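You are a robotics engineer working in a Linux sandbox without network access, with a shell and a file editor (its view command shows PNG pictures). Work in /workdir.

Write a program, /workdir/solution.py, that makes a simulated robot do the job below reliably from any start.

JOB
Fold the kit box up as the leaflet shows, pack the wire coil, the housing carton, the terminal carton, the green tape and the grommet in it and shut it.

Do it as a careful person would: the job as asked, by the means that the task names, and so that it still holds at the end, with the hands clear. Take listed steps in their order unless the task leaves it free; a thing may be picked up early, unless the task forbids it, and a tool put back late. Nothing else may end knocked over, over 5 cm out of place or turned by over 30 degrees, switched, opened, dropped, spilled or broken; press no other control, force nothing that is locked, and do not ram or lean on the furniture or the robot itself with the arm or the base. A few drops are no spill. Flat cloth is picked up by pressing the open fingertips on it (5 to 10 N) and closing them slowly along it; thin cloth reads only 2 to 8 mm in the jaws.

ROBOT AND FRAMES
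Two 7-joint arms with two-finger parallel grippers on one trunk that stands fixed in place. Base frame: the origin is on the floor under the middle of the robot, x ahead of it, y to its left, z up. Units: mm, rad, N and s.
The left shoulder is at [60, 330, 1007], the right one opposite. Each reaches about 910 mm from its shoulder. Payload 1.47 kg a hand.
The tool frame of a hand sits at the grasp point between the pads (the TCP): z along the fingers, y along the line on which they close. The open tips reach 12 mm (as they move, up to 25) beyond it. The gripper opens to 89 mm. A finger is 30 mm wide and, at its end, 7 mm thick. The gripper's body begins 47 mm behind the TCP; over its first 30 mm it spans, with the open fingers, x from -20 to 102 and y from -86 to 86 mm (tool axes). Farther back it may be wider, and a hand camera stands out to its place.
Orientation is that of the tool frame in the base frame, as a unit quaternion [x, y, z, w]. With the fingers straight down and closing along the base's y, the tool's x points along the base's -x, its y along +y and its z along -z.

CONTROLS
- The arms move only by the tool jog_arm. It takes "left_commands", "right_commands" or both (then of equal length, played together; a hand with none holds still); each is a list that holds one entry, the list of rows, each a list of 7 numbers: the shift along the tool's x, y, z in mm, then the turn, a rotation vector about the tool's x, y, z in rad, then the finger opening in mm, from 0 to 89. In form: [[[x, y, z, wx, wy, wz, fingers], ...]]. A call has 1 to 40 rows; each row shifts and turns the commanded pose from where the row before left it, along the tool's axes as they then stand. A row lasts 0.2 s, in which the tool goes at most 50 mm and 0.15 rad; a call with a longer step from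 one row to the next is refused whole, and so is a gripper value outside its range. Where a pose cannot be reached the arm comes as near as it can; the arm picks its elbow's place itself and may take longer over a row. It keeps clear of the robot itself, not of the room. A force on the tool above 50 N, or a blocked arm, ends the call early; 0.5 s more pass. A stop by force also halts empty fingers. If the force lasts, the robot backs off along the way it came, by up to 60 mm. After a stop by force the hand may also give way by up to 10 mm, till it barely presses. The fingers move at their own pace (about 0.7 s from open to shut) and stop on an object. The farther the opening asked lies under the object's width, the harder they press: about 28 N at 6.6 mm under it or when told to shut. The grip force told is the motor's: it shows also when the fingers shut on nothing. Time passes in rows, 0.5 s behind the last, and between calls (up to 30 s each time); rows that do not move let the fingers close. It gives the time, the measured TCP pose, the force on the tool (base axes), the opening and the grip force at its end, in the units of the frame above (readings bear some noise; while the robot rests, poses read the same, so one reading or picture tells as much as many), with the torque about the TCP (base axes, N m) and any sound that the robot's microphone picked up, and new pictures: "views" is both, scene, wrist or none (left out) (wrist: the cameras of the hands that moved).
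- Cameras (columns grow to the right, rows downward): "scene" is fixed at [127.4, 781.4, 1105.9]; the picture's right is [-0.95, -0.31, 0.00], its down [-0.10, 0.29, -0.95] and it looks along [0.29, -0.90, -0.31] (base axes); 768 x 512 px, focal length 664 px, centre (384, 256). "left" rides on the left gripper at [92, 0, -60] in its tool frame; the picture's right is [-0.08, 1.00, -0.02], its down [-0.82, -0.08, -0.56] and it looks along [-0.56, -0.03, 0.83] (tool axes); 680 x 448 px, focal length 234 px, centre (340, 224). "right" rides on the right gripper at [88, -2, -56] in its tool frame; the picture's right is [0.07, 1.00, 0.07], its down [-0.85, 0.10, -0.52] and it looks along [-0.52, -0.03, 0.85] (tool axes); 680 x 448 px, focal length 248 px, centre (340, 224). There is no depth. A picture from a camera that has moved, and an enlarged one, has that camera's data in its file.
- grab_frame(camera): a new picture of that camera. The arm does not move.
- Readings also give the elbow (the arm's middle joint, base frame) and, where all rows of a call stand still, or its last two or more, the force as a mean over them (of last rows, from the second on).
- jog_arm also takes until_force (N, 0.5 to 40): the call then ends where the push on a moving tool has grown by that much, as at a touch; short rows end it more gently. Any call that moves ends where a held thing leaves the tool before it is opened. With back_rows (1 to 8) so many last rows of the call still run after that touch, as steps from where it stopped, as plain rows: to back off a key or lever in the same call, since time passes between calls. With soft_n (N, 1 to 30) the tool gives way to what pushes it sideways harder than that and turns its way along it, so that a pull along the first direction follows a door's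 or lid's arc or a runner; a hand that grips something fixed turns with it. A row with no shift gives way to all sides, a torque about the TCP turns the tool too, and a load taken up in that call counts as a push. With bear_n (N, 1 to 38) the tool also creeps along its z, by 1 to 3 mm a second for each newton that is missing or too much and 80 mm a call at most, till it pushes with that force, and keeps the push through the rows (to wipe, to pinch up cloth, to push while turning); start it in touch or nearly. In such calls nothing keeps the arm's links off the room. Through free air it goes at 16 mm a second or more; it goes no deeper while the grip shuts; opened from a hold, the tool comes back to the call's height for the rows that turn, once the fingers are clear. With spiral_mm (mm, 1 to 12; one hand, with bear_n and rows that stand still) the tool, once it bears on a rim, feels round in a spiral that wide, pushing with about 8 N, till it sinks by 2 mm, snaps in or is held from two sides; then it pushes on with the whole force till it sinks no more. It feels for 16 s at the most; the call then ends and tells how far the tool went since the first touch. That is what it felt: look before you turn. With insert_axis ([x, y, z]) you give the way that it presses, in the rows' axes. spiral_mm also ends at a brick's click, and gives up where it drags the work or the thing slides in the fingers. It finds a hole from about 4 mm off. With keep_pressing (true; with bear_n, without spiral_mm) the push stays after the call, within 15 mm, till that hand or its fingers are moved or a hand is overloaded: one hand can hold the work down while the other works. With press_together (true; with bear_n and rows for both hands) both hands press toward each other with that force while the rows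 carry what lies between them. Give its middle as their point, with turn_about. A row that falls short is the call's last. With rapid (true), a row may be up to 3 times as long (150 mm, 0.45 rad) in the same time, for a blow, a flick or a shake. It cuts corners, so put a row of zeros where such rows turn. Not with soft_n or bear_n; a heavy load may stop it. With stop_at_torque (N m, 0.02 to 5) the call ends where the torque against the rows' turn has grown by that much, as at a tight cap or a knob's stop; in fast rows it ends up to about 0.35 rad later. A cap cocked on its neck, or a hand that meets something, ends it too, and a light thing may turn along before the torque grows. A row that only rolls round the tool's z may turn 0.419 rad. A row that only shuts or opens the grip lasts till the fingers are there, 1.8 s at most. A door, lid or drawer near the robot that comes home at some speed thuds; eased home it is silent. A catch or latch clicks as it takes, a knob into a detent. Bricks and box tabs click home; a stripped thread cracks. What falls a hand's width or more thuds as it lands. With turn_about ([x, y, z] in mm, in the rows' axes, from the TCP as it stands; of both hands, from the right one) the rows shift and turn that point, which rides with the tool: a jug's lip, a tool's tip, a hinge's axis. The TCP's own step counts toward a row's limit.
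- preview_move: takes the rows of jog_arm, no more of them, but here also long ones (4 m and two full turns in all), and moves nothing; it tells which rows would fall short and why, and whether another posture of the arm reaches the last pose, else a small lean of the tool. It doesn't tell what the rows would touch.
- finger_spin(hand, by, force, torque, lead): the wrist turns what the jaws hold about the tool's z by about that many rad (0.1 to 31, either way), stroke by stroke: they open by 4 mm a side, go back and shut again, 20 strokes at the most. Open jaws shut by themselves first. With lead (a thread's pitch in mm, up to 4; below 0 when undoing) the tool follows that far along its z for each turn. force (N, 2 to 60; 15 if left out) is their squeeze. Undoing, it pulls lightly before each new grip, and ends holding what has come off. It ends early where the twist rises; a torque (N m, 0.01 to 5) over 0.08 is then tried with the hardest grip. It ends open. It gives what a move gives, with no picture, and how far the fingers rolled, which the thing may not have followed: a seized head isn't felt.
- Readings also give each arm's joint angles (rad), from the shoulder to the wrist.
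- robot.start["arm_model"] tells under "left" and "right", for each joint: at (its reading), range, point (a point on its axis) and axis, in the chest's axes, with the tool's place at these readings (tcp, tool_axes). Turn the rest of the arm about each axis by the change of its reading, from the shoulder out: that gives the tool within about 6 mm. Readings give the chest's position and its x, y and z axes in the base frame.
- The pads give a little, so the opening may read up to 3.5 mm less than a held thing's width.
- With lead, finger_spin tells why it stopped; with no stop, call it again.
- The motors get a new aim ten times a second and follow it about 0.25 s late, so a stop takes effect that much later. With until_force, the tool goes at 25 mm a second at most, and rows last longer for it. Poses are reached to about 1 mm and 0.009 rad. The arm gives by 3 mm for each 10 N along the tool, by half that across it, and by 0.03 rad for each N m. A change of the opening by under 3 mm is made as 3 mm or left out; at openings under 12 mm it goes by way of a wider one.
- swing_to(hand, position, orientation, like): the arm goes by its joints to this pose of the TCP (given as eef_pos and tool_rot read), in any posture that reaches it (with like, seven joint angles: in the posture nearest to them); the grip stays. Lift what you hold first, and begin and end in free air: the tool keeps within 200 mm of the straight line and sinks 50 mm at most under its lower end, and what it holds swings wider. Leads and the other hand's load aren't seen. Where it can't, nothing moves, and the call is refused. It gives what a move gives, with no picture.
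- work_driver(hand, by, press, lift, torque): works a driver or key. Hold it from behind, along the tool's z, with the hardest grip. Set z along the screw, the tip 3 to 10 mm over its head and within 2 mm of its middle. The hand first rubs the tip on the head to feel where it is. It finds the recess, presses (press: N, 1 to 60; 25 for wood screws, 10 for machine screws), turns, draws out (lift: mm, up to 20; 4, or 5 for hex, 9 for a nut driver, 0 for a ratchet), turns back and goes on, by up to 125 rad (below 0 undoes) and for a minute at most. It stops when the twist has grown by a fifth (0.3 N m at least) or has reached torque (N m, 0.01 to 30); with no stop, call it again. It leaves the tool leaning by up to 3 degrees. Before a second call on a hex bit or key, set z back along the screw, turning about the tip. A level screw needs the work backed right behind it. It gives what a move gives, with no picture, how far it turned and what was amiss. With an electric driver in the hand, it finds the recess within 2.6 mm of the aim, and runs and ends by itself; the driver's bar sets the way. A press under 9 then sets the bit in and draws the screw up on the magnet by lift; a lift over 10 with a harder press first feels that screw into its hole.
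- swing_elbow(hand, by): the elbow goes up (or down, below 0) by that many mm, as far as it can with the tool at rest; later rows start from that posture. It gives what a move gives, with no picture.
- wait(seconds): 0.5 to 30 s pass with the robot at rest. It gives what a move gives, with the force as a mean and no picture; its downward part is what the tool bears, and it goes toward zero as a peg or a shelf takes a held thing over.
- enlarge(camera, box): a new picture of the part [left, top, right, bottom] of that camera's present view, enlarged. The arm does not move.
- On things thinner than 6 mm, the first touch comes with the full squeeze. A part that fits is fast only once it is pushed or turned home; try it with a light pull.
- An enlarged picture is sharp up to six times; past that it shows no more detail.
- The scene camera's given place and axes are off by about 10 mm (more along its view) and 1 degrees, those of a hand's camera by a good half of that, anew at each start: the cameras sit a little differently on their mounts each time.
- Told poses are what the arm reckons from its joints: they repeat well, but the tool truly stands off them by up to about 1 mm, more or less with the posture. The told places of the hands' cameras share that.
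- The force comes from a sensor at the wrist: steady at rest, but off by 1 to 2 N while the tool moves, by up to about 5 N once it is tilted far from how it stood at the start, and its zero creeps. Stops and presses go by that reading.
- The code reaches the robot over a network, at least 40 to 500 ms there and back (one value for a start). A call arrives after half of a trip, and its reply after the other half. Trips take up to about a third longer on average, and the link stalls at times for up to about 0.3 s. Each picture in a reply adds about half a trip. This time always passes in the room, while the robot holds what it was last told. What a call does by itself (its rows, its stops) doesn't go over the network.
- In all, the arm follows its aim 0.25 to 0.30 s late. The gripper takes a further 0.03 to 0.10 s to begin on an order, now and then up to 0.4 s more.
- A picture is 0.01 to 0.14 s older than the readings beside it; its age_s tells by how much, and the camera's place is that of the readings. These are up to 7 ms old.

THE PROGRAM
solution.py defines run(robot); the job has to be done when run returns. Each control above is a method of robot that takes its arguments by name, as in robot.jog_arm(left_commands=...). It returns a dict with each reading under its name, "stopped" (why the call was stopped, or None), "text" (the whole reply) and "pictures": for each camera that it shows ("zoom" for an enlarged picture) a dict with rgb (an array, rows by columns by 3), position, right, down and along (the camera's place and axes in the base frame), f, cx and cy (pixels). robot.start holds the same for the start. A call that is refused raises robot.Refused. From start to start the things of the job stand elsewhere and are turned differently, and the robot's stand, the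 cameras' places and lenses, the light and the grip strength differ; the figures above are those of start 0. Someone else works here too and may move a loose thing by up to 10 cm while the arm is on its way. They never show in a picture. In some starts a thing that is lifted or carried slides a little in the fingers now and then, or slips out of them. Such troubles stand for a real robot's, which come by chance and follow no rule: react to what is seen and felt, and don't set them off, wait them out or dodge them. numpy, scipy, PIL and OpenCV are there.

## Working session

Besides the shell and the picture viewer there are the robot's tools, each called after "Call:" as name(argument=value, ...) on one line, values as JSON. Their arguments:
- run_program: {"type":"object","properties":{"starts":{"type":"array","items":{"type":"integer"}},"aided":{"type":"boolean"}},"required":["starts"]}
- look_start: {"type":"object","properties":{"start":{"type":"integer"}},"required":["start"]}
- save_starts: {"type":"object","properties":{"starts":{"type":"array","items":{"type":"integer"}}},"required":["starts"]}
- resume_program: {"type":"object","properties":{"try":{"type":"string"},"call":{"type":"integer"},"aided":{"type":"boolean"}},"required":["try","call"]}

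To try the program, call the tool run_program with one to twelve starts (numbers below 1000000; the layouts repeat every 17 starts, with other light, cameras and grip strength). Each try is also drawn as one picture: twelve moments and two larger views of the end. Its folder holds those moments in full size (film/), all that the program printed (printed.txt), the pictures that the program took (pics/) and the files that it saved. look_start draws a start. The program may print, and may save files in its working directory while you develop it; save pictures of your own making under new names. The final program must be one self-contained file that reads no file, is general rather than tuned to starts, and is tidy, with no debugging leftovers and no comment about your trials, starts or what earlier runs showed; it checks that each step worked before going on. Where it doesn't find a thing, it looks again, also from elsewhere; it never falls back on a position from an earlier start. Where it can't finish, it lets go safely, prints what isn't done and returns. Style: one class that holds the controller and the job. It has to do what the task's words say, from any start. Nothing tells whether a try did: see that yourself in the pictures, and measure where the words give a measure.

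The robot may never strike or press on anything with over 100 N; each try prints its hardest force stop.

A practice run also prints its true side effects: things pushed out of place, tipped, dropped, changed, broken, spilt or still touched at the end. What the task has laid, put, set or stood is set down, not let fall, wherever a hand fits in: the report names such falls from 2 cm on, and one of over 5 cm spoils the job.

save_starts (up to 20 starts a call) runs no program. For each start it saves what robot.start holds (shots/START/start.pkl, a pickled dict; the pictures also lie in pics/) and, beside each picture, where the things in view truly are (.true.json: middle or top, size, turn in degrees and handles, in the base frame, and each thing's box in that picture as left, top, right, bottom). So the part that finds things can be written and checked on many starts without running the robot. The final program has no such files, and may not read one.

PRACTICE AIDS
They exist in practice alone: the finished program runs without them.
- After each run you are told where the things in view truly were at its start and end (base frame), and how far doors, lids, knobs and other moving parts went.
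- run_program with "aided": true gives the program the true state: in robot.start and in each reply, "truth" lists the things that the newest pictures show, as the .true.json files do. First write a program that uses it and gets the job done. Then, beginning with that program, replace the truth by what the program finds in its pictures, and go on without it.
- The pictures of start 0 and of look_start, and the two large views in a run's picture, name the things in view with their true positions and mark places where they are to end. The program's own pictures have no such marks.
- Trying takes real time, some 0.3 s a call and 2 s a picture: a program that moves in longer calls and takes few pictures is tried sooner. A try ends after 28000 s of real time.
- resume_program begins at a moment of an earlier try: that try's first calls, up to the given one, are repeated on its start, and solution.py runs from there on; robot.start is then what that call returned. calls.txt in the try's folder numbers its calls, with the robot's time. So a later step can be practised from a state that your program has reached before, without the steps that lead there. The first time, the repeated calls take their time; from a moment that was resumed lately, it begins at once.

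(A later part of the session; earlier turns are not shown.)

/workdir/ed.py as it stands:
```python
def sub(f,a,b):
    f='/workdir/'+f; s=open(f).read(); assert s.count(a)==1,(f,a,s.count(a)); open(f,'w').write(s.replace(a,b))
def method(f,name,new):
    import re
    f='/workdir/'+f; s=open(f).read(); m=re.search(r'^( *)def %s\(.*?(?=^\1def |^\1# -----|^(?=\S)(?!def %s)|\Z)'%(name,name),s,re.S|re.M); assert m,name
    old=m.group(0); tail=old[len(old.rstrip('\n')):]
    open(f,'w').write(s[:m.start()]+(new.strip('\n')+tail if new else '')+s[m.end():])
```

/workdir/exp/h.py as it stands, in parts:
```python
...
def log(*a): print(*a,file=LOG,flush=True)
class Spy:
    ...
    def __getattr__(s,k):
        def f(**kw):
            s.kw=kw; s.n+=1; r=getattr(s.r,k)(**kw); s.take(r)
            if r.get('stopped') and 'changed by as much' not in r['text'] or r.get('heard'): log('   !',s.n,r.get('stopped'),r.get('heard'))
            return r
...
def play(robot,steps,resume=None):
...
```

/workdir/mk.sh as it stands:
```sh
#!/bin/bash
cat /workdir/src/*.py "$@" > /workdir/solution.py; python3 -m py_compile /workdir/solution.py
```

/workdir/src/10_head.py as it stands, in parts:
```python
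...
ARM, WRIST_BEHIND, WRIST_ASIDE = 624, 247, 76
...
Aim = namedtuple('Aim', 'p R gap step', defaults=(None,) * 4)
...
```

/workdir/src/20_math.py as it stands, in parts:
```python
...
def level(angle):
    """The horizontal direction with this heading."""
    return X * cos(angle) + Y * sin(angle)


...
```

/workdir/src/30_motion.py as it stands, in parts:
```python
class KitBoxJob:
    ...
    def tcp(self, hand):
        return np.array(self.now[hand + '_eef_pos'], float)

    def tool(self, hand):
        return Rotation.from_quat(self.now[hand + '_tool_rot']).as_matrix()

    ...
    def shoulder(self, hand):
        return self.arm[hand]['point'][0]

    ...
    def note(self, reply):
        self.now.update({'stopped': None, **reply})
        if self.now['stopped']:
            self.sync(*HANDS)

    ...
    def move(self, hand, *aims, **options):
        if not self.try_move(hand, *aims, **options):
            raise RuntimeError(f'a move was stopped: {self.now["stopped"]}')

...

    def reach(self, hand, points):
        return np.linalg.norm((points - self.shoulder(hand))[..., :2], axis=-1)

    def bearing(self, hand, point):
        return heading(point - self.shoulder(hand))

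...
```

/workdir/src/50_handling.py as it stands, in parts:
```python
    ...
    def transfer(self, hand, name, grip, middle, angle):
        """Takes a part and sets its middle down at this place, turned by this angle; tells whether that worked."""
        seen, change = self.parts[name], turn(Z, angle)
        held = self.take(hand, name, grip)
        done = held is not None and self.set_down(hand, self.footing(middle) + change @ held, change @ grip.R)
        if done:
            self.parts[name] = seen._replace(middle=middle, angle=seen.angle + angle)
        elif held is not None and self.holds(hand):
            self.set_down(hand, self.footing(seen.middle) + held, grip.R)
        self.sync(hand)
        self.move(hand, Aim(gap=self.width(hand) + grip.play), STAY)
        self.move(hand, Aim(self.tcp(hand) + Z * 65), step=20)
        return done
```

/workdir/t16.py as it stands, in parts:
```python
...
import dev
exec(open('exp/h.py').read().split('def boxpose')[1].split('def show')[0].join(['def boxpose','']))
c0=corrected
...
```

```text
truly, at the start (base frame, mm): kit box middle [619.0, 151.0, 746.0], turned 174.0 degrees; wire coil middle [726.0, -273.0, 753.0]; kit box inside top [619.0, 150.0, 747.0], turned 174.0 degrees; housing carton middle [430.0, 286.0, 759.0], turned -70.0 degrees; terminal carton middle [598.0, 488.0, 757.0], turned -14.0 degrees; green tape middle [662.0, -431.0, 753.0], turned 104.0 degrees; grommet middle [540.0, -267.0, 758.0], turned -113.0 degrees; kit box right side middle [503.0, 164.0, 746.0], turned to 0.0 degrees (shut 90.0, open 0.0); kit box right front ear middle [516.0, 286.0, 746.0], turned to -0.0 degrees (shut 90.0, open 0.0); kit box right back ear middle [490.0, 43.0, 746.0], turned to 0.0 degrees (shut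 90.0, open 0.0); kit box right lid wing middle [487.0, -79.0, 746.0], turned to 0.0 degrees (shut 90.0, open 0.0); kit box lid flap middle [582.0, -198.0, 746.0], turned to 0.0 degrees (shut 90.0, open 0.0); kit box front wall middle [632.0, 273.0, 746.0], turned to -0.0 degrees (shut 90.0, open 0.0); kit box lid middle [594.0, -87.0, 746.0], turned to 0.0 degrees (shut 90.0, open 0.0); kit box wall top middle [635.0, 302.0, 746.0], turned to -0.0 degrees (shut 90.0, open 0.0); kit box back wall middle [607.0, 30.0, 746.0], turned to -0.0 degrees (shut 90.0, open 0.0)
truly, at the end (base frame, mm): kit box middle [505.0, 137.0, 746.0], turned -177.0 degrees; wire coil middle [541.0, 174.0, 756.0]; kit box inside top [505.0, 135.0, 747.0], turned -177.0 degrees; housing carton middle [552.0, 91.0, 762.0], turned -88.0 degrees; terminal carton middle [460.0, 183.0, 760.0], turned 2.0 degrees; green tape middle [465.0, 123.0, 756.0], turned -159.0 degrees; grommet middle [486.0, 71.0, 761.0], turned 58.0 degrees; kit box wall top middle [501.0, 230.0, 797.0], turned to 90.7 degrees (shut 90.0, open 0.0); kit box front wall middle [501.0, 234.0, 771.0], turned to 89.4 degrees (shut 90.0, open 0.0); kit box lid flap middle [502.0, 222.0, 776.0], turned to 87.3 degrees (shut 90.0, open 0.0); kit box inner wall middle [501.0, 227.0, 771.0], turned to 88.5 degrees (shut 90.0, open 0.0); kit box lid middle [506.0, 130.0, 797.0], turned to 92.3 degrees (shut 90.0, open 0.0); kit box right lid wing middle [418.0, 129.0, 777.0], turned to 88.1 degrees (shut 90.0, open 0.0); kit box right side middle [414.0, 133.0, 771.0], turned to 89.9 degrees (shut 90.0, open 0.0); kit box left side middle [597.0, 141.0, 771.0], turned to 89.5 degrees (shut 90.0, open 0.0); spray bottle middle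 [796.0, -528.0, 879.0], turned -39.0 degrees
truly, parts that move: kit box right side turns from 90 (shut) to 0 (open) degrees: 0 at the start, 0 to 148.8 on the way, 89.9 at the end; kit box right front ear turns from 90 (shut) to 0 (open) degrees: -0 at the start, -37 to 152.9 on the way, 89.6 at the end; kit box right back ear turns from 90 (shut) to 0 (open) degrees: 0 at the start, -37 to 153.6 on the way, 89.5 at the end; kit box right lid wing turns from 90 (shut) to 0 (open) degrees: 0 at the start, 0 to 148.2 on the way, 88.1 at the end; kit box lid flap turns from 90 (shut) to 0 (open) degrees: 0 at the start, -30.7 to 131.9 on the way, 87.3 at the end; kit box front wall turns from 90 (shut) to 0 (open) degrees: -0 at the start, -0 to 90.5 on the way, 89.4 at the end; kit box lid turns from 90 (shut) to 0 (open) degrees: 0 at the start, -1.9 to 92.4 on the way, 92.3 at the end; kit box wall top turns from 90 (shut) to 0 (open) degrees: -0 at the start, -0 to 97.5 on the way, 90.7 at the end
survey:33 lay_out:59 fold_sides:93 fold_front:132 fold_back:156 fold_lid:176 pack:260 shut:284 let_go:287 elbow -418@164

start 82: the program ran to its end; ended at 662 s after 286 calls; force stops 0; side effects: none; picture: runs/071_start82/film.png
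truly, at the start (base frame, mm): kit box middle [519.0, -129.0, 737.0], turned 11.0 degrees; wire coil middle [743.0, -302.0, 744.0]; kit box inside top [518.0, -128.0, 739.0], turned 11.0 degrees; housing carton middle [486.0, 390.0, 751.0], turned -69.0 degrees; terminal carton middle [545.0, -482.0, 749.0], turned -146.0 degrees; green tape middle [391.0, -397.0, 746.0], turned 91.0 degrees; grommet middle [602.0, 238.0, 749.0], turned 69.0 degrees; kit box lid middle [472.0, 105.0, 737.0], turned to 0.0 degrees (shut 90.0, open 0.0); kit box left lid wing middle [366.0, 88.0, 737.0], turned to 0.0 degrees (shut 90.0, open 0.0); kit box back wall middle [495.0, -9.0, 737.0], turned to -0.0 degrees (shut 90.0, open 0.0); kit box right lid wing middle [576.0, 130.0, 737.0], turned to 0.0 degrees (shut 90.0, open 0.0); kit box lid flap middle [450.0, 216.0, 737.0], turned to 0.0 degrees (shut 90.0, open 0.0); kit box left back ear middle [380.0, -33.0, 737.0], turned to 0.0 degrees (shut 90.0, open 0.0); kit box right back ear middle [610.0, 13.0, 737.0], turned to 0.0 degrees (shut 90.0, open 0.0); kit box left front ear middle [428.0, -272.0, 737.0], turned to -0.0 degrees (shut 90.0, open 0.0); kit box left side middle [404.0, -152.0, 737.0], turned to 0.0 degrees (shut 90.0, open 0.0)
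truly, at the end (base frame, mm): kit box middle [494.0, -115.0, 737.0], turned 3.0 degrees; kit box inside top [494.0, -114.0, 739.0], turned 3.0 degrees; housing carton middle [535.0, -64.0, 754.0], turned -87.0 degrees; grommet middle [467.0, -54.0, 752.0], turned -28.0 degrees; kit box wall top middle [498.0, -209.0, 788.0], turned to 90.1 degrees (shut 90.0, open 0.0); kit box front wall middle [498.0, -212.0, 763.0], turned to 89.4 degrees (shut 90.0, open 0.0); kit box inner wall middle [498.0, -205.0, 763.0], turned to 89.1 degrees (shut 90.0, open 0.0); kit box lid flap middle [498.0, -201.0, 760.0], turned to 87.7 degrees (shut 90.0, open 0.0); kit box lid middle [493.0, -110.0, 785.0], turned to 92.4 degrees (shut 90.0, open 0.0); kit box left side middle [403.0, -120.0, 763.0], turned to 90.7 degrees (shut 90.0, open 0.0); kit box right lid wing middle [581.0, -109.0, 765.0], turned to 88.1 degrees (shut 90.0, open 0.0); kit box right side middle [585.0, -111.0, 763.0], turned to 90.4 degrees (shut 90.0, open 0.0); spray bottle middle [870.0, 409.0, 870.0], turned 138.0 degrees
truly, parts that move: kit box lid turns from 90 (shut) to 0 (open) degrees: 0 at the start, -1.6 to 92.4 on the way, 92.4 at the end; kit box left lid wing turns from 90 (shut) to 0 (open) degrees: 0 at the start, 0 to 147.9 on the way, 88.1 at the end; kit box back wall turns from 90 (shut) to 0 (open) degrees: -0 at the start, -0 to 89.7 on the way, 89.7 at the end; kit box right lid wing turns from 90 (shut) to 0 (open) degrees: 0 at the start, -0.1 to 147.9 on the way, 88.1 at the end; kit box lid flap turns from 90 (shut) to 0 (open) degrees: 0 at the start, -33.7 to 132.2 on the way, 87.7 at the end; kit box left back ear turns from 90 (shut) to 0 (open) degrees: 0 at the start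, -42.5 to 157.1 on the way, 89.6 at the end; kit box right back ear turns from 90 (shut) to 0 (open) degrees: 0 at the start, -39.1 to 154.7 on the way, 89.6 at the end; kit box left front ear turns from 90 (shut) to 0 (open) degrees: -0 at the start, -42.6 to 153.4 on the way, 89.6 at the end
survey:32 lay_out:45 fold_sides:77 fold_front:116 fold_back:140 fold_lid:161 pack:259 shut:282 let_go:285 elbow -468@0

start 90: the program ran to its end; ended at 734 s after 284 calls; force stops 0; side effects: none; picture: runs/071_start90/film.png
truly, at the start (base frame, mm): kit box middle [552.0, -131.0, 741.0], turned 1.0 degrees; wire coil middle [787.0, -381.0, 749.0]; kit box inside top [552.0, -130.0, 743.0], turned 1.0 degrees; housing carton middle [712.0, 313.0, 755.0], turned -57.0 degrees; terminal carton middle [438.0, -343.0, 753.0], turned 130.0 degrees; green tape middle [542.0, -540.0, 750.0], turned 53.0 degrees; grommet middle [448.0, 308.0, 752.0], turned 115.0 degrees; kit box left front ear middle [437.0, -256.0, 741.0], turned to -0.0 degrees (shut 90.0, open 0.0); kit box inner wall middle [555.0, -311.0, 741.0], turned to 0.0 degrees (shut 90.0, open 0.0); kit box wall top middle [554.0, -282.0, 741.0], turned to -0.0 degrees (shut 90.0, open 0.0); kit box front wall middle [554.0, -254.0, 741.0], turned to -0.0 degrees (shut 90.0, open 0.0); kit box left lid wing middle [440.0, 109.0, 741.0], turned to 0.0 degrees (shut 90.0, open 0.0); kit box left back ear middle [433.0, -12.0, 741.0], turned to 0.0 degrees (shut 90.0, open 0.0); kit box left side middle [435.0, -133.0, 741.0], turned to 0.0 degrees (shut 90.0, open 0.0); kit box lid middle [548.0, 108.0, 741.0], turned to 0.0 degrees (shut 90.0, open 0.0); kit box back wall middle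 [550.0, -9.0, 741.0], turned to -0.0 degrees (shut 90.0, open 0.0)
truly, at the end (base frame, mm): kit box middle [494.0, -124.0, 741.0], turned 7.0 degrees; kit box inside top [494.0, -122.0, 743.0], turned 7.0 degrees; grommet middle [463.0, -61.0, 755.0], turned 52.0 degrees; kit box wall top middle [505.0, -217.0, 792.0], turned to 91.0 degrees (shut 90.0, open 0.0); kit box front wall middle [505.0, -220.0, 767.0], turned to 89.4 degrees (shut 90.0, open 0.0); kit box inner wall middle [505.0, -213.0, 767.0], turned to 88.2 degrees (shut 90.0, open 0.0); kit box lid flap middle [504.0, -210.0, 765.0], turned to 88.3 degrees (shut 90.0, open 0.0); kit box lid middle [493.0, -119.0, 789.0], turned to 91.9 degrees (shut 90.0, open 0.0); kit box left lid wing middle [407.0, -132.0, 769.0], turned to 88.0 degrees (shut 90.0, open 0.0); kit box left side middle [403.0, -135.0, 767.0], turned to 89.9 degrees (shut 90.0, open 0.0); kit box right lid wing middle [581.0, -112.0, 769.0], turned to 88.3 degrees (shut 90.0, open 0.0); kit box right side middle [585.0, -113.0, 767.0], turned to 89.9 degrees (shut 90.0, open 0.0)
truly, parts that move: kit box left front ear turns from 90 (shut) to 0 (open) degrees: -0 at the start, -44.3 to 153.8 on the way, 89.6 at the end; kit box inner wall turns from 90 (shut) to 0 (open) degrees: 0 at the start, 0 to 109.2 on the way, 88.2 at the end; kit box wall top turns from 90 (shut) to 0 (open) degrees: -0 at the start, -0 to 96.8 on the way, 91 at the end; kit box front wall turns from 90 (shut) to 0 (open) degrees: -0 at the start, -0 to 90.5 on the way, 89.4 at the end; kit box left lid wing turns from 90 (shut) to 0 (open) degrees: 0 at the start, 0 to 144.1 on the way, 88 at the end; kit box left back ear turns from 90 (shut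) to 0 (open) degrees: 0 at the start, -44.3 to 153.9 on the way, 89.7 at the end; kit box left side turns from 90 (shut) to 0 (open) degrees: 0 at the start, 0 to 150.6 on the way, 89.9 at the end; kit box lid turns from 90 (shut) to 0 (open) degrees: 0 at the start, -1.7 to 91.9 on the way, 91.9 at the end
survey:32 lay_out:58 fold_sides:90 fold_front:129 fold_back:153 fold_lid:174 pack:257 shut:280 let_go:283 elbow -533@0

start 91: the program ran to its end; ended at 688 s after 287 calls; force stops 0; side effects: none; picture: runs/071_start91/film.png
truly, at the start (base frame, mm): kit box middle [480.0, -121.0, 743.0], turned -10.0 degrees; wire coil middle [689.0, -198.0, 750.0]; kit box inside top [480.0, -120.0, 744.0], turned -10.0 degrees; housing carton middle [555.0, 378.0, 756.0], turned 58.0 degrees; terminal carton middle [589.0, -448.0, 755.0], turned 42.0 degrees; green tape middle [369.0, -362.0, 750.0], turned 28.0 degrees; grommet middle [632.0, 497.0, 754.0], turned 156.0 degrees; kit box front wall middle [458.0, -242.0, 743.0], turned to -0.0 degrees (shut 90.0, open 0.0); kit box left front ear middle [343.0, -221.0, 743.0], turned to -0.0 degrees (shut 90.0, open 0.0); kit box wall top middle [453.0, -270.0, 743.0], turned to -0.0 degrees (shut 90.0, open 0.0); kit box inner wall middle [448.0, -298.0, 743.0], turned to 0.0 degrees (shut 90.0, open 0.0); kit box left side middle [364.0, -100.0, 743.0], turned to 0.0 degrees (shut 90.0, open 0.0); kit box left lid wing middle [418.0, 137.0, 743.0], turned to 0.0 degrees (shut 90.0, open 0.0); kit box right front ear middle [573.0, -263.0, 743.0], turned to -0.0 degrees (shut 90.0, open 0.0); kit box left back ear middle [386.0, 19.0, 743.0], turned to 0.0 degrees (shut 90.0, open 0.0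); kit box right side middle [595.0, -142.0, 743.0], turned to 0.0 degrees (shut 90.0, open 0.0)
truly, at the end (base frame, mm): kit box middle [466.0, -104.0, 743.0], turned 0.0 degrees; housing carton middle [511.0, -59.0, 759.0], turned -90.0 degrees; green tape middle [427.0, -96.0, 753.0], turned 107.0 degrees; grommet middle [444.0, -42.0, 757.0], turned 17.0 degrees; kit box wall top middle [466.0, -198.0, 794.0], turned to 91.0 degrees (shut 90.0, open 0.0); kit box front wall middle [466.0, -201.0, 768.0], turned to 89.4 degrees (shut 90.0, open 0.0); kit box lid flap middle [466.0, -189.0, 773.0], turned to 87.3 degrees (shut 90.0, open 0.0); kit box lid middle [466.0, -97.0, 794.0], turned to 92.3 degrees (shut 90.0, open 0.0); kit box right lid wing middle [554.0, -101.0, 774.0], turned to 88.0 degrees (shut 90.0, open 0.0); kit box right side middle [558.0, -104.0, 768.0], turned to 89.8 degrees (shut 90.0, open 0.0); kit box left lid wing middle [378.0, -100.0, 774.0], turned to 88.2 degrees (shut 90.0, open 0.0); kit box left side middle [375.0, -104.0, 768.0], turned to 89.8 degrees (shut 90.0, open 0.0)
truly, parts that move: kit box front wall turns from 90 (shut) to 0 (open) degrees: -0 at the start, -0 to 90.5 on the way, 89.4 at the end; kit box left front ear turns from 90 (shut) to 0 (open) degrees: -0 at the start, -31.8 to 153.6 on the way, 89.6 at the end; kit box wall top turns from 90 (shut) to 0 (open) degrees: -0 at the start, -0 to 97.6 on the way, 91 at the end; kit box inner wall turns from 90 (shut) to 0 (open) degrees: 0 at the start, 0 to 108.5 on the way, 88.2 at the end; kit box left side turns from 90 (shut) to 0 (open) degrees: 0 at the start, 0 to 147.6 on the way, 89.8 at the end; kit box left lid wing turns from 90 (shut) to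 0 (open) degrees: 0 at the start, 0 to 148.3 on the way, 88.2 at the end; kit box right front ear turns from 90 (shut) to 0 (open) degrees: -0 at the start, -31.2 to 151.2 on the way, 89.6 at the end; kit box left back ear turns from 90 (shut) to 0 (open) degrees: 0 at the start, -31.7 to 155.4 on the way, 89.4 at the end
survey:33 lay_out:46 fold_sides:78 fold_front:117 fold_back:141 fold_lid:161 pack:260 shut:283 let_go:286 elbow -428@0

start 96: the program ran to its end; ended at 833 s after 318 calls; force stops 0; side effects: none; picture: runs/071_start96/film.png
truly, at the start (base frame, mm): kit box middle [457.0, -83.0, 739.0], turned -10.0 degrees; wire coil middle [693.0, -482.0, 745.0]; kit box inside top [458.0, -81.0, 740.0], turned -10.0 degrees; housing carton middle [404.0, -389.0, 751.0], turned -161.0 degrees; terminal carton middle [503.0, -369.0, 750.0], turned 25.0 degrees; green tape middle [423.0, 374.0, 747.0], turned -114.0 degrees; grommet middle [379.0, 298.0, 750.0], turned -173.0 degrees; kit box back wall middle [479.0, 37.0, 739.0], turned to -0.0 degrees (shut 90.0, open 0.0); kit box lid middle [500.0, 152.0, 739.0], turned to 0.0 degrees (shut 90.0, open 0.0); kit box inner wall middle [425.0, -260.0, 739.0], turned to 0.0 degrees (shut 90.0, open 0.0); kit box right front ear middle [551.0, -225.0, 739.0], turned to -0.0 degrees (shut 90.0, open 0.0); kit box right back ear middle [594.0, 16.0, 739.0], turned to 0.0 degrees (shut 90.0, open 0.0); kit box right lid wing middle [606.0, 136.0, 739.0], turned to 0.0 degrees (shut 90.0, open 0.0); kit box left back ear middle [364.0, 58.0, 739.0], turned to 0.0 degrees (shut 90.0, open 0.0); kit box left lid wing middle [396.0, 175.0, 739.0], turned to 0.0 degrees (shut 90.0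, open 0.0); kit box wall top middle [430.0, -232.0, 739.0], turned to -0.0 degrees (shut 90.0, open 0.0)
truly, at the end (base frame, mm): kit box middle [427.0, -62.0, 739.0], turned -1.0 degrees; wire coil middle [464.0, -98.0, 748.0]; kit box inside top [427.0, -61.0, 740.0], turned -1.0 degrees; housing carton middle [471.0, -17.0, 754.0], turned -91.0 degrees; terminal carton middle [378.0, -110.0, 753.0], turned -1.0 degrees; green tape middle [390.0, -49.0, 750.0], turned 111.0 degrees; grommet middle [405.0, 3.0, 753.0], turned 83.0 degrees; spray bottle middle [399.0, -587.0, 872.0], turned -38.0 degrees; kit box wall top middle [424.0, -156.0, 790.0], turned to 91.7 degrees (shut 90.0, open 0.0); kit box front wall middle [424.0, -159.0, 765.0], turned to 89.5 degrees (shut 90.0, open 0.0); kit box lid flap middle [425.0, -148.0, 769.0], turned to 88.1 degrees (shut 90.0, open 0.0); kit box inner wall middle [424.0, -152.0, 765.0], turned to 87.5 degrees (shut 90.0, open 0.0); box leaflet middle [772.0, -196.0, 870.0], turned -91.0 degrees; kit box lid middle [427.0, -56.0, 790.0], turned to 91.7 degrees (shut 90.0, open 0.0); kit box right lid wing middle [514.0, -61.0, 770.0], turned to 88.2 degrees (shut 90.0, open 0.0); kit box right side middle [518.0, -64.0, 765.0], turned to 90.3 degrees (shut 90.0, open 0.0)
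truly, parts that move: kit box back wall turns from 90 (shut) to 0 (open) degrees: -0 at the start, -0 to 88.2 on the way, 88.2 at the end; kit box lid turns from 90 (shut) to 0 (open) degrees: 0 at the start, -1.7 to 91.9 on the way, 91.7 at the end; kit box inner wall turns from 90 (shut) to 0 (open) degrees: 0 at the start, 0 to 108.9 on the way, 87.5 at the end; kit box right front ear turns from 90 (shut) to 0 (open) degrees: -0 at the start, -30.7 to 152.6 on the way, 89.6 at the end; kit box right back ear turns from 90 (shut) to 0 (open) degrees: 0 at the start, -30.6 to 156.3 on the way, 88.7 at the end; kit box right lid wing turns from 90 (shut) to 0 (open) degrees: 0 at the start, 0 to 148 on the way, 88.2 at the end; kit box left back ear turns from 90 (shut) to 0 (open) degrees: 0 at the start, -35.9 to 154.2 on the way, 89.5 at the end; kit box left lid wing turns from 90 (shut) to 0 (open) degrees: 0 at the start, 0 to 145.7 on the way, 88.1 at the end
survey:32 lay_out:71 fold_sides:103 fold_front:142 fold_back:166 fold_lid:186 pack:290 shut:314 let_go:317 elbow -552@224

start 98: the program ran to its end; ended at 702 s after 302 calls; force stops 0; side effects: none; picture: runs/071_start98/film.png
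truly, at the start (base frame, mm): kit box middle [619.0, 151.0, 746.0], turned 174.0 degrees; wire coil middle [726.0, -273.0, 753.0]; kit box inside top [619.0, 150.0, 747.0], turned 174.0 degrees; housing carton middle [430.0, 286.0, 759.0], turned -70.0 degrees; terminal carton middle [598.0, 488.0, 757.0], turned -14.0 degrees; green tape middle [662.0, -431.0, 753.0], turned 104.0 degrees; grommet middle [540.0, -267.0, 758.0], turned -113.0 degrees; kit box right side middle [503.0, 164.0, 746.0], turned to 0.0 degrees (shut 90.0, open 0.0); kit box right front ear middle [516.0, 286.0, 746.0], turned to -0.0 degrees (shut 90.0, open 0.0); kit box right back ear middle [490.0, 43.0, 746.0], turned to 0.0 degrees (shut 90.0, open 0.0); kit box right lid wing middle [487.0, -79.0, 746.0], turned to 0.0 degrees (shut 90.0, open 0.0); kit box front wall middle [632.0, 273.0, 746.0], turned to -0.0 degrees (shut 90.0, open 0.0); kit box back wall middle [607.0, 30.0, 746.0], turned to -0.0 degrees (shut 90.0, open 0.0); kit box wall top middle [635.0, 302.0, 746.0], turned to -0.0 degrees (shut 90.0, open 0.0); kit box inner wall middle [638.0, 330.0, 746.0], turned to 0.0 degrees (shut 90.0, open 0.0); kit box lid flap middle [582.0, -198.0, 746.0], turned to 0.0 degrees (shut 90.0, open 0.0)
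truly, at the end (base frame, mm): kit box middle [513.0, 115.0, 746.0], turned 172.0 degrees; wire coil middle [552.0, 147.0, 756.0]; kit box inside top [513.0, 114.0, 747.0], turned 172.0 degrees; housing carton middle [550.0, 63.0, 762.0], turned -98.0 degrees; terminal carton middle [474.0, 168.0, 760.0], turned -8.0 degrees; green tape middle [469.0, 109.0, 756.0], turned -179.0 degrees; grommet middle [481.0, 54.0, 761.0], turned -40.0 degrees; kit box wall top middle [526.0, 208.0, 797.0], turned to 91.5 degrees (shut 90.0, open 0.0); kit box front wall middle [526.0, 211.0, 771.0], turned to 89.4 degrees (shut 90.0, open 0.0); kit box lid flap middle [525.0, 200.0, 775.0], turned to 87.2 degrees (shut 90.0, open 0.0); kit box inner wall middle [525.0, 204.0, 771.0], turned to 87.7 degrees (shut 90.0, open 0.0); kit box lid middle [512.0, 108.0, 797.0], turned to 92.5 degrees (shut 90.0, open 0.0); kit box right lid wing middle [426.0, 124.0, 776.0], turned to 88.0 degrees (shut 90.0, open 0.0); kit box right side middle [422.0, 128.0, 771.0], turned to 89.7 degrees (shut 90.0, open 0.0); spray bottle middle [796.0, -528.0, 879.0], turned -39.0 degrees; kit box left side middle [604.0, 103.0, 771.0], turned to 89.6 degrees (shut 90.0, open 0.0)
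truly, parts that move: kit box right side turns from 90 (shut) to 0 (open) degrees: 0 at the start, 0 to 148.4 on the way, 89.7 at the end; kit box right front ear turns from 90 (shut) to 0 (open) degrees: -0 at the start, -34.9 to 152.7 on the way, 89.6 at the end; kit box right back ear turns from 90 (shut) to 0 (open) degrees: 0 at the start, -34.8 to 155.9 on the way, 89.4 at the end; kit box right lid wing turns from 90 (shut) to 0 (open) degrees: 0 at the start, 0 to 147.8 on the way, 88 at the end; kit box front wall turns from 90 (shut) to 0 (open) degrees: -0 at the start, -0 to 90.5 on the way, 89.4 at the end; kit box back wall turns from 90 (shut) to 0 (open) degrees: -0 at the start, -0 to 87.5 on the way, 87.5 at the end; kit box wall top turns from 90 (shut) to 0 (open) degrees: -0 at the start, -0 to 98.1 on the way, 91.5 at the end; kit box inner wall turns from 90 (shut) to 0 (open) degrees: 0 at the start, 0 to 109.1 on the way, 87.7 at the end
survey:33 lay_out:74 fold_sides:106 fold_front:145 fold_back:169 fold_lid:189 pack:275 shut:298 let_go:301 elbow -408@0
```

```bash
cd /workdir; cp -r src old/src_071; for r in runs/071_*; do echo "== ${r:14}"; grep -E "transfer|seek|!.*(thud)|elbow" $r/log.txt | grep -vE "transfer .* True" | cut -c1-115; done; sed -n '/== fold_sides/,/== fold_front/p' runs/071_start76/log.txt | grep -E "catch_edge|raise_front|roll_inner|press" | cut -c1-110
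```

```text
== 73
== 75
236 t570   transfer green tape False [ -24. -370.] [58. 58.] d0.4 err [ 0.1 -1.1] z10  r (-38.7 10.9 133.5) F(0.1 0
== 76
   elbow 171 left [209.0, 470.1, 1224.0] [-0.7  0.6 -0.1  1.7  0.9  1.9 -0.9] [489.7, 486.8, 926.1]
   elbow 172 left [209.0, 470.1, 1224.0] [-0.7  0.6 -0.1  1.7  0.9  1.9 -0.9] [489.6, 486.9, 926.1]
   elbow 184 left [271.0, 452.1, 1178.0] [-0.6  0.8  0.2  1.4  0.7  1.5  2.5] [624.0, 383.4, 866.8]
== 77
== 78
   elbow 173 left [237.9, 508.1, 1165.9] [-0.8  0.8 -0.1  1.3  0.9  2.  -0.9] [521.9, 545.8, 916.5]
   elbow 174 left [237.9, 508.1, 1165.9] [-0.8  0.8 -0.1  1.3  0.9  2.  -0.9] [522.0, 545.5, 916.8]
   elbow 175 left [238.7, 478.9, 1192.1] [-0.7  0.7 -0.1  1.6  1.   1.8 -0.9] [528.3, 482.0, 897.7]
   elbow 176 left [239.0, 457.9, 1208.1] [-0.6  0.7 -0.1  1.7  0.9  1.7 -0.9] [528.3, 478.2, 862.9]
   elbow 180 left [215.0, 454.2, 1228.8] [-0.6  0.6 -0.2  1.5  0.8  1.8 -0.8] [522.0, 538.1, 970.9]
   elbow 186 left [307.9, 459.9, 1108.9] [-0.5  1.  -0.   1.   0.8  1.8  2.5] [653.8, 437.7, 857.1]
   elbow 191 left [208.0, 461.1, 1230.1] [-0.8  0.6  0.1  1.7  0.7  1.5 -0.8] [530.6, 465.0, 881.9]
   elbow 308 left [256.1, 460.9, 1189.1] [-0.6  0.7 -0.1  1.7  0.7  1.3 -1. ] [523.8, 519.7, 759.2]
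== 79
   elbow 178 right [257.0, -493.0, 1159.8] [-0.8  0.9  0.8  1.5 -0.7  1.1 -2. ] [665.5, -497.1, 800.5]
   elbow 179 right [263.9, -498.9, 1143.0] [-0.8  1.   0.8  1.5 -0.7  1.  -2. ] [665.3, -497.0, 764.1]
   elbow 180 right [263.9, -498.9, 1143.0] [-0.8  1.   0.8  1.5 -0.7  1.  -2. ] [665.3, -497.3, 764.1]
   elbow 181 right [263.9, -498.9, 1143.0] [-0.8  1.   0.8  1.5 -0.7  1.  -2. ] [665.3, -497.3, 764.1]
== 81
== 82
== 90
   elbow 155 left [25.1, 461.0, 1271.9] [ 1.  -0.6 -0.9  3.   1.4  0.5 -0.9] [343.2, 147.9, 867.0]
== 91
238 t549   transfer grommet False [165. 601.] [41. 41.] d0.1 err [-72.  61.] z12  l (163.9 600.6 66.3) F(-0.0 0.3 0
== 96
   elbow 62 right [265.0, -464.1, 1176.1] [-0.7  0.8  0.6  1.5 -0.5  1.  -2.1] [665.7, -498.9, 800.8]
   elbow 63 right [274.1, -468.0, 1161.2] [-0.7  0.9  0.5  1.5 -0.5  0.9 -2.1] [664.9, -498.5, 764.3]
   elbow 64 right [274.1, -467.1, 1162.1] [-0.7  0.9  0.5  1.5 -0.5  0.9 -2.1] [664.9, -498.4, 764.6]
   elbow 65 right [274.1, -467.1, 1162.1] [-0.7  0.9  0.5  1.5 -0.5  0.9 -2.1] [665.0, -498.4, 764.6]
   elbow 66 right [243.0, -475.9, 1191.2] [-0.8  0.8  0.6  1.6 -0.5  1.  -2.2] [638.6, -541.8, 809.6]
   elbow 67 right [238.8, -473.1, 1197.0] [-0.8  0.7  0.6  1.5 -0.5  1.  -2.2] [637.9, -542.2, 825.6]
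   elbow 68 right [254.1, -481.1, 1175.0] [-0.8  0.8  0.5  1.6 -0.5  0.9 -2.2] [638.5, -542.1, 769.6]
   elbow 69 right [255.1, -481.8, 1172.0] [-0.8  0.8  0.5  1.6 -0.5  0.9 -2.2] [638.7, -542.2, 764.5]
   elbow 70 right [255.1, -481.8, 1172.0] [-0.8  0.8  0.5  1.6 -0.5  0.9 -2.2] [638.7, -542.2, 764.5]
   elbow 71 right [239.3, -472.0, 1197.9] [-0.8  0.7  0.6  1.5 -0.4  1.  -2.2] [638.4, -542.7, 828.9]
   elbow 190 right [288.9, -457.0, 1149.1] [-0.6  0.9  0.5  1.3 -0.4  1.1  1.2] [696.2, -514.7, 800.8]
   elbow 191 right [295.9, -458.9, 1134.1] [-0.6  1.   0.5  1.3 -0.5  1.   1.2] [695.2, -514.8, 763.7]
   elbow 192 right [296.1, -458.9, 1135.0] [-0.6  1.   0.5  1.3 -0.5  1.   1.2] [695.2, -515.0, 764.4]
   elbow 193 right [296.1, -458.9, 1135.0] [-0.6  1.   0.5  1.3 -0.5  1.   1.2] [695.3, -515.0, 764.4]
   elbow 200 right [96.1, -466.0, 1269.1] [-1.6  0.6  2.2  2.5 -0.7  0.8  0.5] [414.5, -131.8, 935.7]
   elbow 201 right [96.1, -466.0, 1269.1] [-1.6  0.6  2.2  2.5 -0.7  0.8  0.5] [414.7, -131.7, 935.7]
   elbow 203 right [-20.9, -513.9, 1226.1] [-2.2  0.8  2.2  2.5 -0.7  1.3  0.6] [393.8, -388.8, 952.7]
   elbow 204 right [-20.9, -513.9, 1226.1] [-2.2  0.8  2.2  2.5 -0.7  1.3  0.6] [394.3, -388.6, 952.4]
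   elbow 206 right [55.1, -529.0, 1227.9] [-1.9  0.7  1.6  2.6 -1.   0.9  0.2] [405.2, -388.9, 801.9]
   elbow 207 right [81.0, -530.9, 1225.0] [-1.7  0.7  1.4  2.6 -1.1  0.8  0.3] [406.3, -389.7, 767.1]
   elbow 208 right [81.0, -530.9, 1225.0] [-1.7  0.7  1.4  2.6 -1.1  0.8  0.3] [406.1, -389.7, 766.4]
   elbow 209 right [81.0, -530.9, 1225.0] [-1.7  0.7  1.4  2.6 -1.1  0.8  0.3] [406.1, -389.7, 766.5]
   elbow 216 right [152.2, -455.0, 1261.0] [-1.3  0.6  1.9  2.5 -0.9  0.7  0.6] [422.3, -58.5, 926.6]
   elbow 217 right [152.2, -455.0, 1261.0] [-1.3  0.6  1.9  2.5 -0.9  0.7  0.6] [422.4, -58.4, 926.9]
   elbow 219 right [19.9, -541.1, 1213.0] [-2.   0.9  2.1  2.5 -0.9  1.1  0.7] [449.4, -364.8, 937.7]
   elbow 220 right [19.9, -541.1, 1213.0] [-2.   0.9  2.1  2.5 -0.9  1.1  0.7] [449.4, -364.5, 937.7]
   elbow 222 right [150.9, -547.9, 1189.1] [-1.4  0.9  1.4  2.2 -1.1  1.1  0.2] [503.7, -368.0, 803.8]
   elbow 223 right [165.0, -552.0, 1175.0] [-1.3  0.9  1.3  2.2 -1.1  1.   0.2] [503.9, -368.4, 767.8]
   elbow 224 right [164.1, -552.1, 1175.1] [-1.3  0.9  1.3  2.2 -1.1  1.   0.2] [503.8, -368.3, 768.0]
   elbow 225 right [164.1, -552.1, 1175.1] [-1.3  0.9  1.3  2.2 -1.1  1.   0.2] [503.8, -368.3, 768.1]
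   elbow 232 right [155.0, -530.2, 1205.8] [-1.3  0.9  2.2  2.5 -0.8  1.3  0.7] [345.7, -135.5, 951.6]
   elbow 233 right [155.1, -529.2, 1205.9] [-1.3  0.9  2.2  2.5 -0.8  1.3  0.7] [345.8, -135.4, 951.6]
   elbow 235 right [101.0, -548.0, 1206.0] [-1.6  0.9  2.   1.9 -0.8  1.7  0.5] [480.0, -389.9, 1056.9]
264 t672   transfer grommet False [ 76. 449.] [38. 37.] d0.4 err [104.4 386.5] z15  l (-24.3 63.8 132.2) F(0.6 -0.3
273 t686   seek grommet  
== 98
112 t268     press l (-4.1 50.0 11.3) F(-0.9 0.7 31.6) w52.5/6  
134 t334     catch_edge r (0.9 -200.1 8.5) F(0.3 -0.3 -0.2) w49.6/0  
135 t336     catch_edge r (0.6 -199.9 3.4) F(-0.2 0.0 0.2) w49.6/0  
136 t338     catch_edge r (1.2 -218.7 0.2) F(0.0 -7.5 2.3) w50.0/0  
137 t347     raise_front r (0.9 -72.8 70.2) F(0.8 -0.7 3.3) w0.0/22 FW 78 in 11 lfe 88 rfe 94 top 73 
138 t348     raise_front r (0.8 -70.0 67.0) F(0.4 0.5 4.5) w0.0/22 FW 79 in 13 lfe 91 rfe 97 RS 82 
140 t351     raise_front r (0.7 -68.5 66.7) F(0.9 -0.9 1.6) w0.0/23 FW 83 in 9 lfe 94 top 75 
141 t355     raise_front r (0.0 -92.9 63.7) F(-0.8 0.5 3.1) w60.9/1 lfe 89 rfe 93 RS 85 
142 t357     roll_inner_wall r (0.0 -89.4 52.8) F(-0.1 -1.0 1.9) w60.5/1 FW 86 lfe 91 LS 86 top 72 
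143 t358     roll_inner_wall r (0.1 -83.7 49.4) F(-1.0 -1.0 2.6) w57.5/1 FW 90 lfe 96 rfe 96 
144 t360     roll_inner_wall r (0.2 -80.2 43.9) F(-0.2 -0.5 3.3) w54.0/0 lfe 98 LS 88 RS 88 top 80 
145 t361     roll_inner_wall r (0.7 -79.4 36.2) F(-2.4 -1.4 5.0) w51.7/1 in 16 LS 90 RS 90 top 86 
146 t363     roll_inner_wall r (0.7 -79.7 28.6) F(-1.2 -0.8 4.5) w48.1/1 lfe 93 rfe 94 top 98 
147 t364     roll_inner_wall r (1.0 -81.0 23.3) F(-0.9 0.2 5.1) w42.8/1 in 30 
148 t366     roll_inner_wall r (0.8 -81.7 18.5) F(-0.3 1.4 4.5) w33.2/1 in 44 
149 t368     roll_inner_wall r (-0.2 -79.4 7.2) F(-0.5 2.4 1.9) w36.8/1 in 49 lfe 91 rfe 91 
150 t370     roll_inner_wall r (-0.6 -92.5 5.6) F(0.9 8.1 -0.1) w9.7/28 in 109 rfe 90 top 72 
151 t372     roll_inner_wall r (0.3 -91.1 61.0) F(-0.2 0.1 -0.1) w0.0/20 in 99 top 80 
152 t375     press r (-1.9 -92.1 53.6) F(1.5 0.5 24.1) w0.0/22 in 90 top 89 
```

```bash
cd /workdir && python3 - <<'E'
from ed import *
sub('src/30_motion.py','''    def reach(self, hand, points):''','''    def lift_elbow(self, hand):
        """Brings an elbow that has strayed sideways, toward the room, back up over its arm."""
        sideways = level(self.bearing(hand, self.tcp(hand) - self.tool(hand)[:, 2] * WRIST_BEHIND) + 90)
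        if abs(sideways @ (self.now[hand + '_elbow'] - self.shoulder(hand))) > 60:
            with contextlib.suppress(self.robot.Refused):
                self.note(self.robot.swing_elbow(hand=hand, by=150))

    def reach(self, hand, points):''')
sub('src/50_handling.py','''        self.move(hand, Aim(self.tcp(hand) + Z * 65), step=20)
''','''        self.move(hand, Aim(self.tcp(hand) + Z * 65), step=20)
        self.lift_elbow(hand)
''')
sub('exp/h.py',"            if r.get('stopped') and","            if k=='swing_elbow': log('   swing_elbow',s.n,kw,r['text'][:150].replace('\\n',' '),r[kw['hand']+'_elbow'],np.array(r[kw['hand']+'_joint angles']))\n            if r.get('stopped') and")
E
cat > exp/rs.py <<'E'
def run(robot):
    j=play(robot,['pack'],resume='/workdir/runs/071_start96/state_fold_lid.pkl')
E
./mk.sh exp/h.py exp/rs.py
```

```text
(no output)
```

Call:
resume_program(try="071_start96", call=186, aided=true)

```text
start 96: the program ran to its end; ended at 680 s after 82 calls; force stops 0; side effects: none; picture: runs/072_start96/film.png
truly, at the start (base frame, mm): kit box middle [457.0, -83.0, 739.0], turned -10.0 degrees; wire coil middle [693.0, -482.0, 745.0]; kit box inside top [458.0, -81.0, 740.0], turned -10.0 degrees; housing carton middle [404.0, -389.0, 751.0], turned -161.0 degrees; terminal carton middle [503.0, -369.0, 750.0], turned 25.0 degrees; green tape middle [423.0, 374.0, 747.0], turned -114.0 degrees; grommet middle [379.0, 298.0, 750.0], turned -173.0 degrees; kit box back wall middle [479.0, 37.0, 739.0], turned to -0.0 degrees (shut 90.0, open 0.0); kit box lid middle [500.0, 152.0, 739.0], turned to 0.0 degrees (shut 90.0, open 0.0); kit box inner wall middle [425.0, -260.0, 739.0], turned to 0.0 degrees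 (shut 90.0, open 0.0); kit box right front ear middle [551.0, -225.0, 739.0], turned to -0.0 degrees (shut 90.0, open 0.0); kit box right back ear middle [594.0, 16.0, 739.0], turned to 0.0 degrees (shut 90.0, open 0.0); kit box right lid wing middle [606.0, 136.0, 739.0], turned to 0.0 degrees (shut 90.0, open 0.0); kit box left back ear middle [364.0, 58.0, 739.0], turned to 0.0 degrees (shut 90.0, open 0.0); kit box left lid wing middle [396.0, 175.0, 739.0], turned to 0.0 degrees (shut 90.0, open 0.0); kit box wall top middle [430.0, -232.0, 739.0], turned to -0.0 degrees (shut 90.0, open 0.0)
truly, at the end (base frame, mm): kit box middle [426.0, -63.0, 739.0], turned -2.0 degrees; wire coil middle [462.0, -99.0, 748.0]; kit box inside top [426.0, -61.0, 740.0], turned -2.0 degrees; housing carton middle [471.0, -18.0, 754.0], turned -92.0 degrees; terminal carton middle [379.0, -108.0, 753.0], turned -2.0 degrees; green tape middle [390.0, -51.0, 750.0], turned 113.0 degrees; grommet middle [406.0, 3.0, 753.0], turned 81.0 degrees; kit box left back ear middle [366.0, 33.0, 764.0], turned to 87.5 degrees (shut 90.0, open 0.0); kit box left side middle [335.0, -60.0, 765.0], turned to 90.4 degrees (shut 90.0, open 0.0); kit box back wall middle [429.0, 59.0, 743.0], turned to 9.1 degrees (shut 90.0, open 0.0); kit box left lid wing middle [345.0, 178.0, 780.0], turned to 86.7 degrees (shut 90.0, open 0.0); kit box right back ear middle [491.0, 29.0, 764.0], turned to 88.7 degrees (shut 90.0, open 0.0); kit box lid middle [433.0, 175.0, 759.0], turned to -1.3 degrees (shut 90.0, open 0.0); kit box wall top middle [423.0, -156.0, 790.0], turned to 91.7 degrees (shut 90.0, open 0.0); kit box right side middle [517.0, -66.0, 765.0], turned to 90.3 degrees (shut 90.0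, open 0.0); kit box inner wall middle [423.0, -153.0, 765.0], turned to 87.5 degrees (shut 90.0, open 0.0)
truly, parts that move: kit box back wall turns from 90 (shut) to 0 (open) degrees: -0 at the start, -0 to 9.1 on the way, 9.1 at the end; kit box lid turns from 90 (shut) to 0 (open) degrees: 0 at the start, -1.7 to 11.5 on the way, -1.3 at the end; kit box inner wall turns from 90 (shut) to 0 (open) degrees: 0 at the start, 0 to 108.9 on the way, 87.5 at the end; kit box right front ear turns from 90 (shut) to 0 (open) degrees: -0 at the start, -30.7 to 152.6 on the way, 89.6 at the end; kit box right back ear turns from 90 (shut) to 0 (open) degrees: 0 at the start, -30.6 to 156.3 on the way, 88.7 at the end; kit box right lid wing turns from 90 (shut) to 0 (open) degrees: 0 at the start, 0 to 148 on the way, 88.1 at the end; kit box left back ear turns from 90 (shut) to 0 (open) degrees: 0 at the start, -35.9 to 154.2 on the way, 87.5 at the end; kit box left lid wing turns from 90 (shut) to 0 (open) degrees: 0 at the start, 0 to 145.7 on the way, 86.7 at the end
pack:268 elbow -460@191
```

```bash
cd /workdir && grep -E "elbow|transfer" runs/072_start96/log.txt | cut -c1-260
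```

```text
   elbow 190 right [288.9, -453.1, 1151.0] [-0.6  0.9  0.5  1.3 -0.4  1.1  1.2] [696.5, -516.5, 801.4]
   elbow 191 right [295.0, -460.1, 1135.0] [-0.6  1.   0.5  1.3 -0.5  1.   1.2] [696.1, -516.0, 764.4]
   elbow 192 right [295.0, -460.1, 1135.0] [-0.6  1.   0.5  1.3 -0.5  1.   1.2] [696.0, -516.2, 764.8]
   elbow 193 right [295.0, -460.1, 1135.0] [-0.6  1.   0.5  1.3 -0.5  1.   1.2] [696.0, -516.2, 764.7]
   swing_elbow 200 {'hand': 'right', 'by': 150} time_s: 538.9 left_eef_pos: [479.7, 390.9, 1057.9] left_tool_rot: [1.0, 0.003, 0.0, 0.001] left_ft_force: [0.2, 0.2, 0.1] left_ft_torque: [-0.02, 0.04 [172.9, -323.9, 1282.2] [-0.3  0.3  0.9  2.3 -0.3  0.7  0.1]
200 t539   transfer wire coil True [ 38. -38.] [85. 81.] d0.3 err [ 0.7 -2.8] z10  r (15.0 -16.0 71.1) F(-0.4 0.3 -0.3) w40.5/0  
   swing_elbow 216 {'hand': 'right', 'by': 150} time_s: 570.5 left_eef_pos: [479.7, 390.9, 1057.9] left_tool_rot: [1.0, 0.003, 0.0, 0.001] left_ft_force: [0.4, 0.2, 0.4] left_ft_torque: [-0.03, 0.07 [210.9, -290.1, 1260.0] [ 0.1  0.4  0.6  2.  -0.3  0.8 -0.7]
216 t570   transfer housing carton True [44. 47.] [74. 51.] d0.5 err [0.  1.2] z16  r (44.9 46.1 75.4) F(-0.6 0.1 -0.2) w57.6/0  
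232 t602   transfer terminal carton True [-45. -48.] [59. 41.] d0.2 err [-0.1 -1.3] z15  r (-44.9 -47.3 74.1) F(-0.3 0.1 -0.9) w46.4/0  
249 t638   transfer green tape True [-38.  11.] [60. 60.] d0.6 err [-1.8  0.6] z12  l (-37.6 10.7 71.4) F(0.4 0.6 0.4) w63.9/0  
265 t674   transfer grommet True [-22.  64.] [38. 37.] d0.4 err [-0.7 -1.1] z15  l (-21.7 64.8 75.8) F(0.0 -0.3 -0.1) w44.9/0  
```

```bash
cd /workdir && cp -r src old/src_073 && ./mk.sh && wc -l solution.py && grep -nE "open\(|pickle|truth|print\(|runs/|start [0-9]" solution.py
```

```text
1367 solution.py
1361:                print(f'Stopped, because {trouble}. Not done: {", ".join(list(steps)[number:])}.')
```

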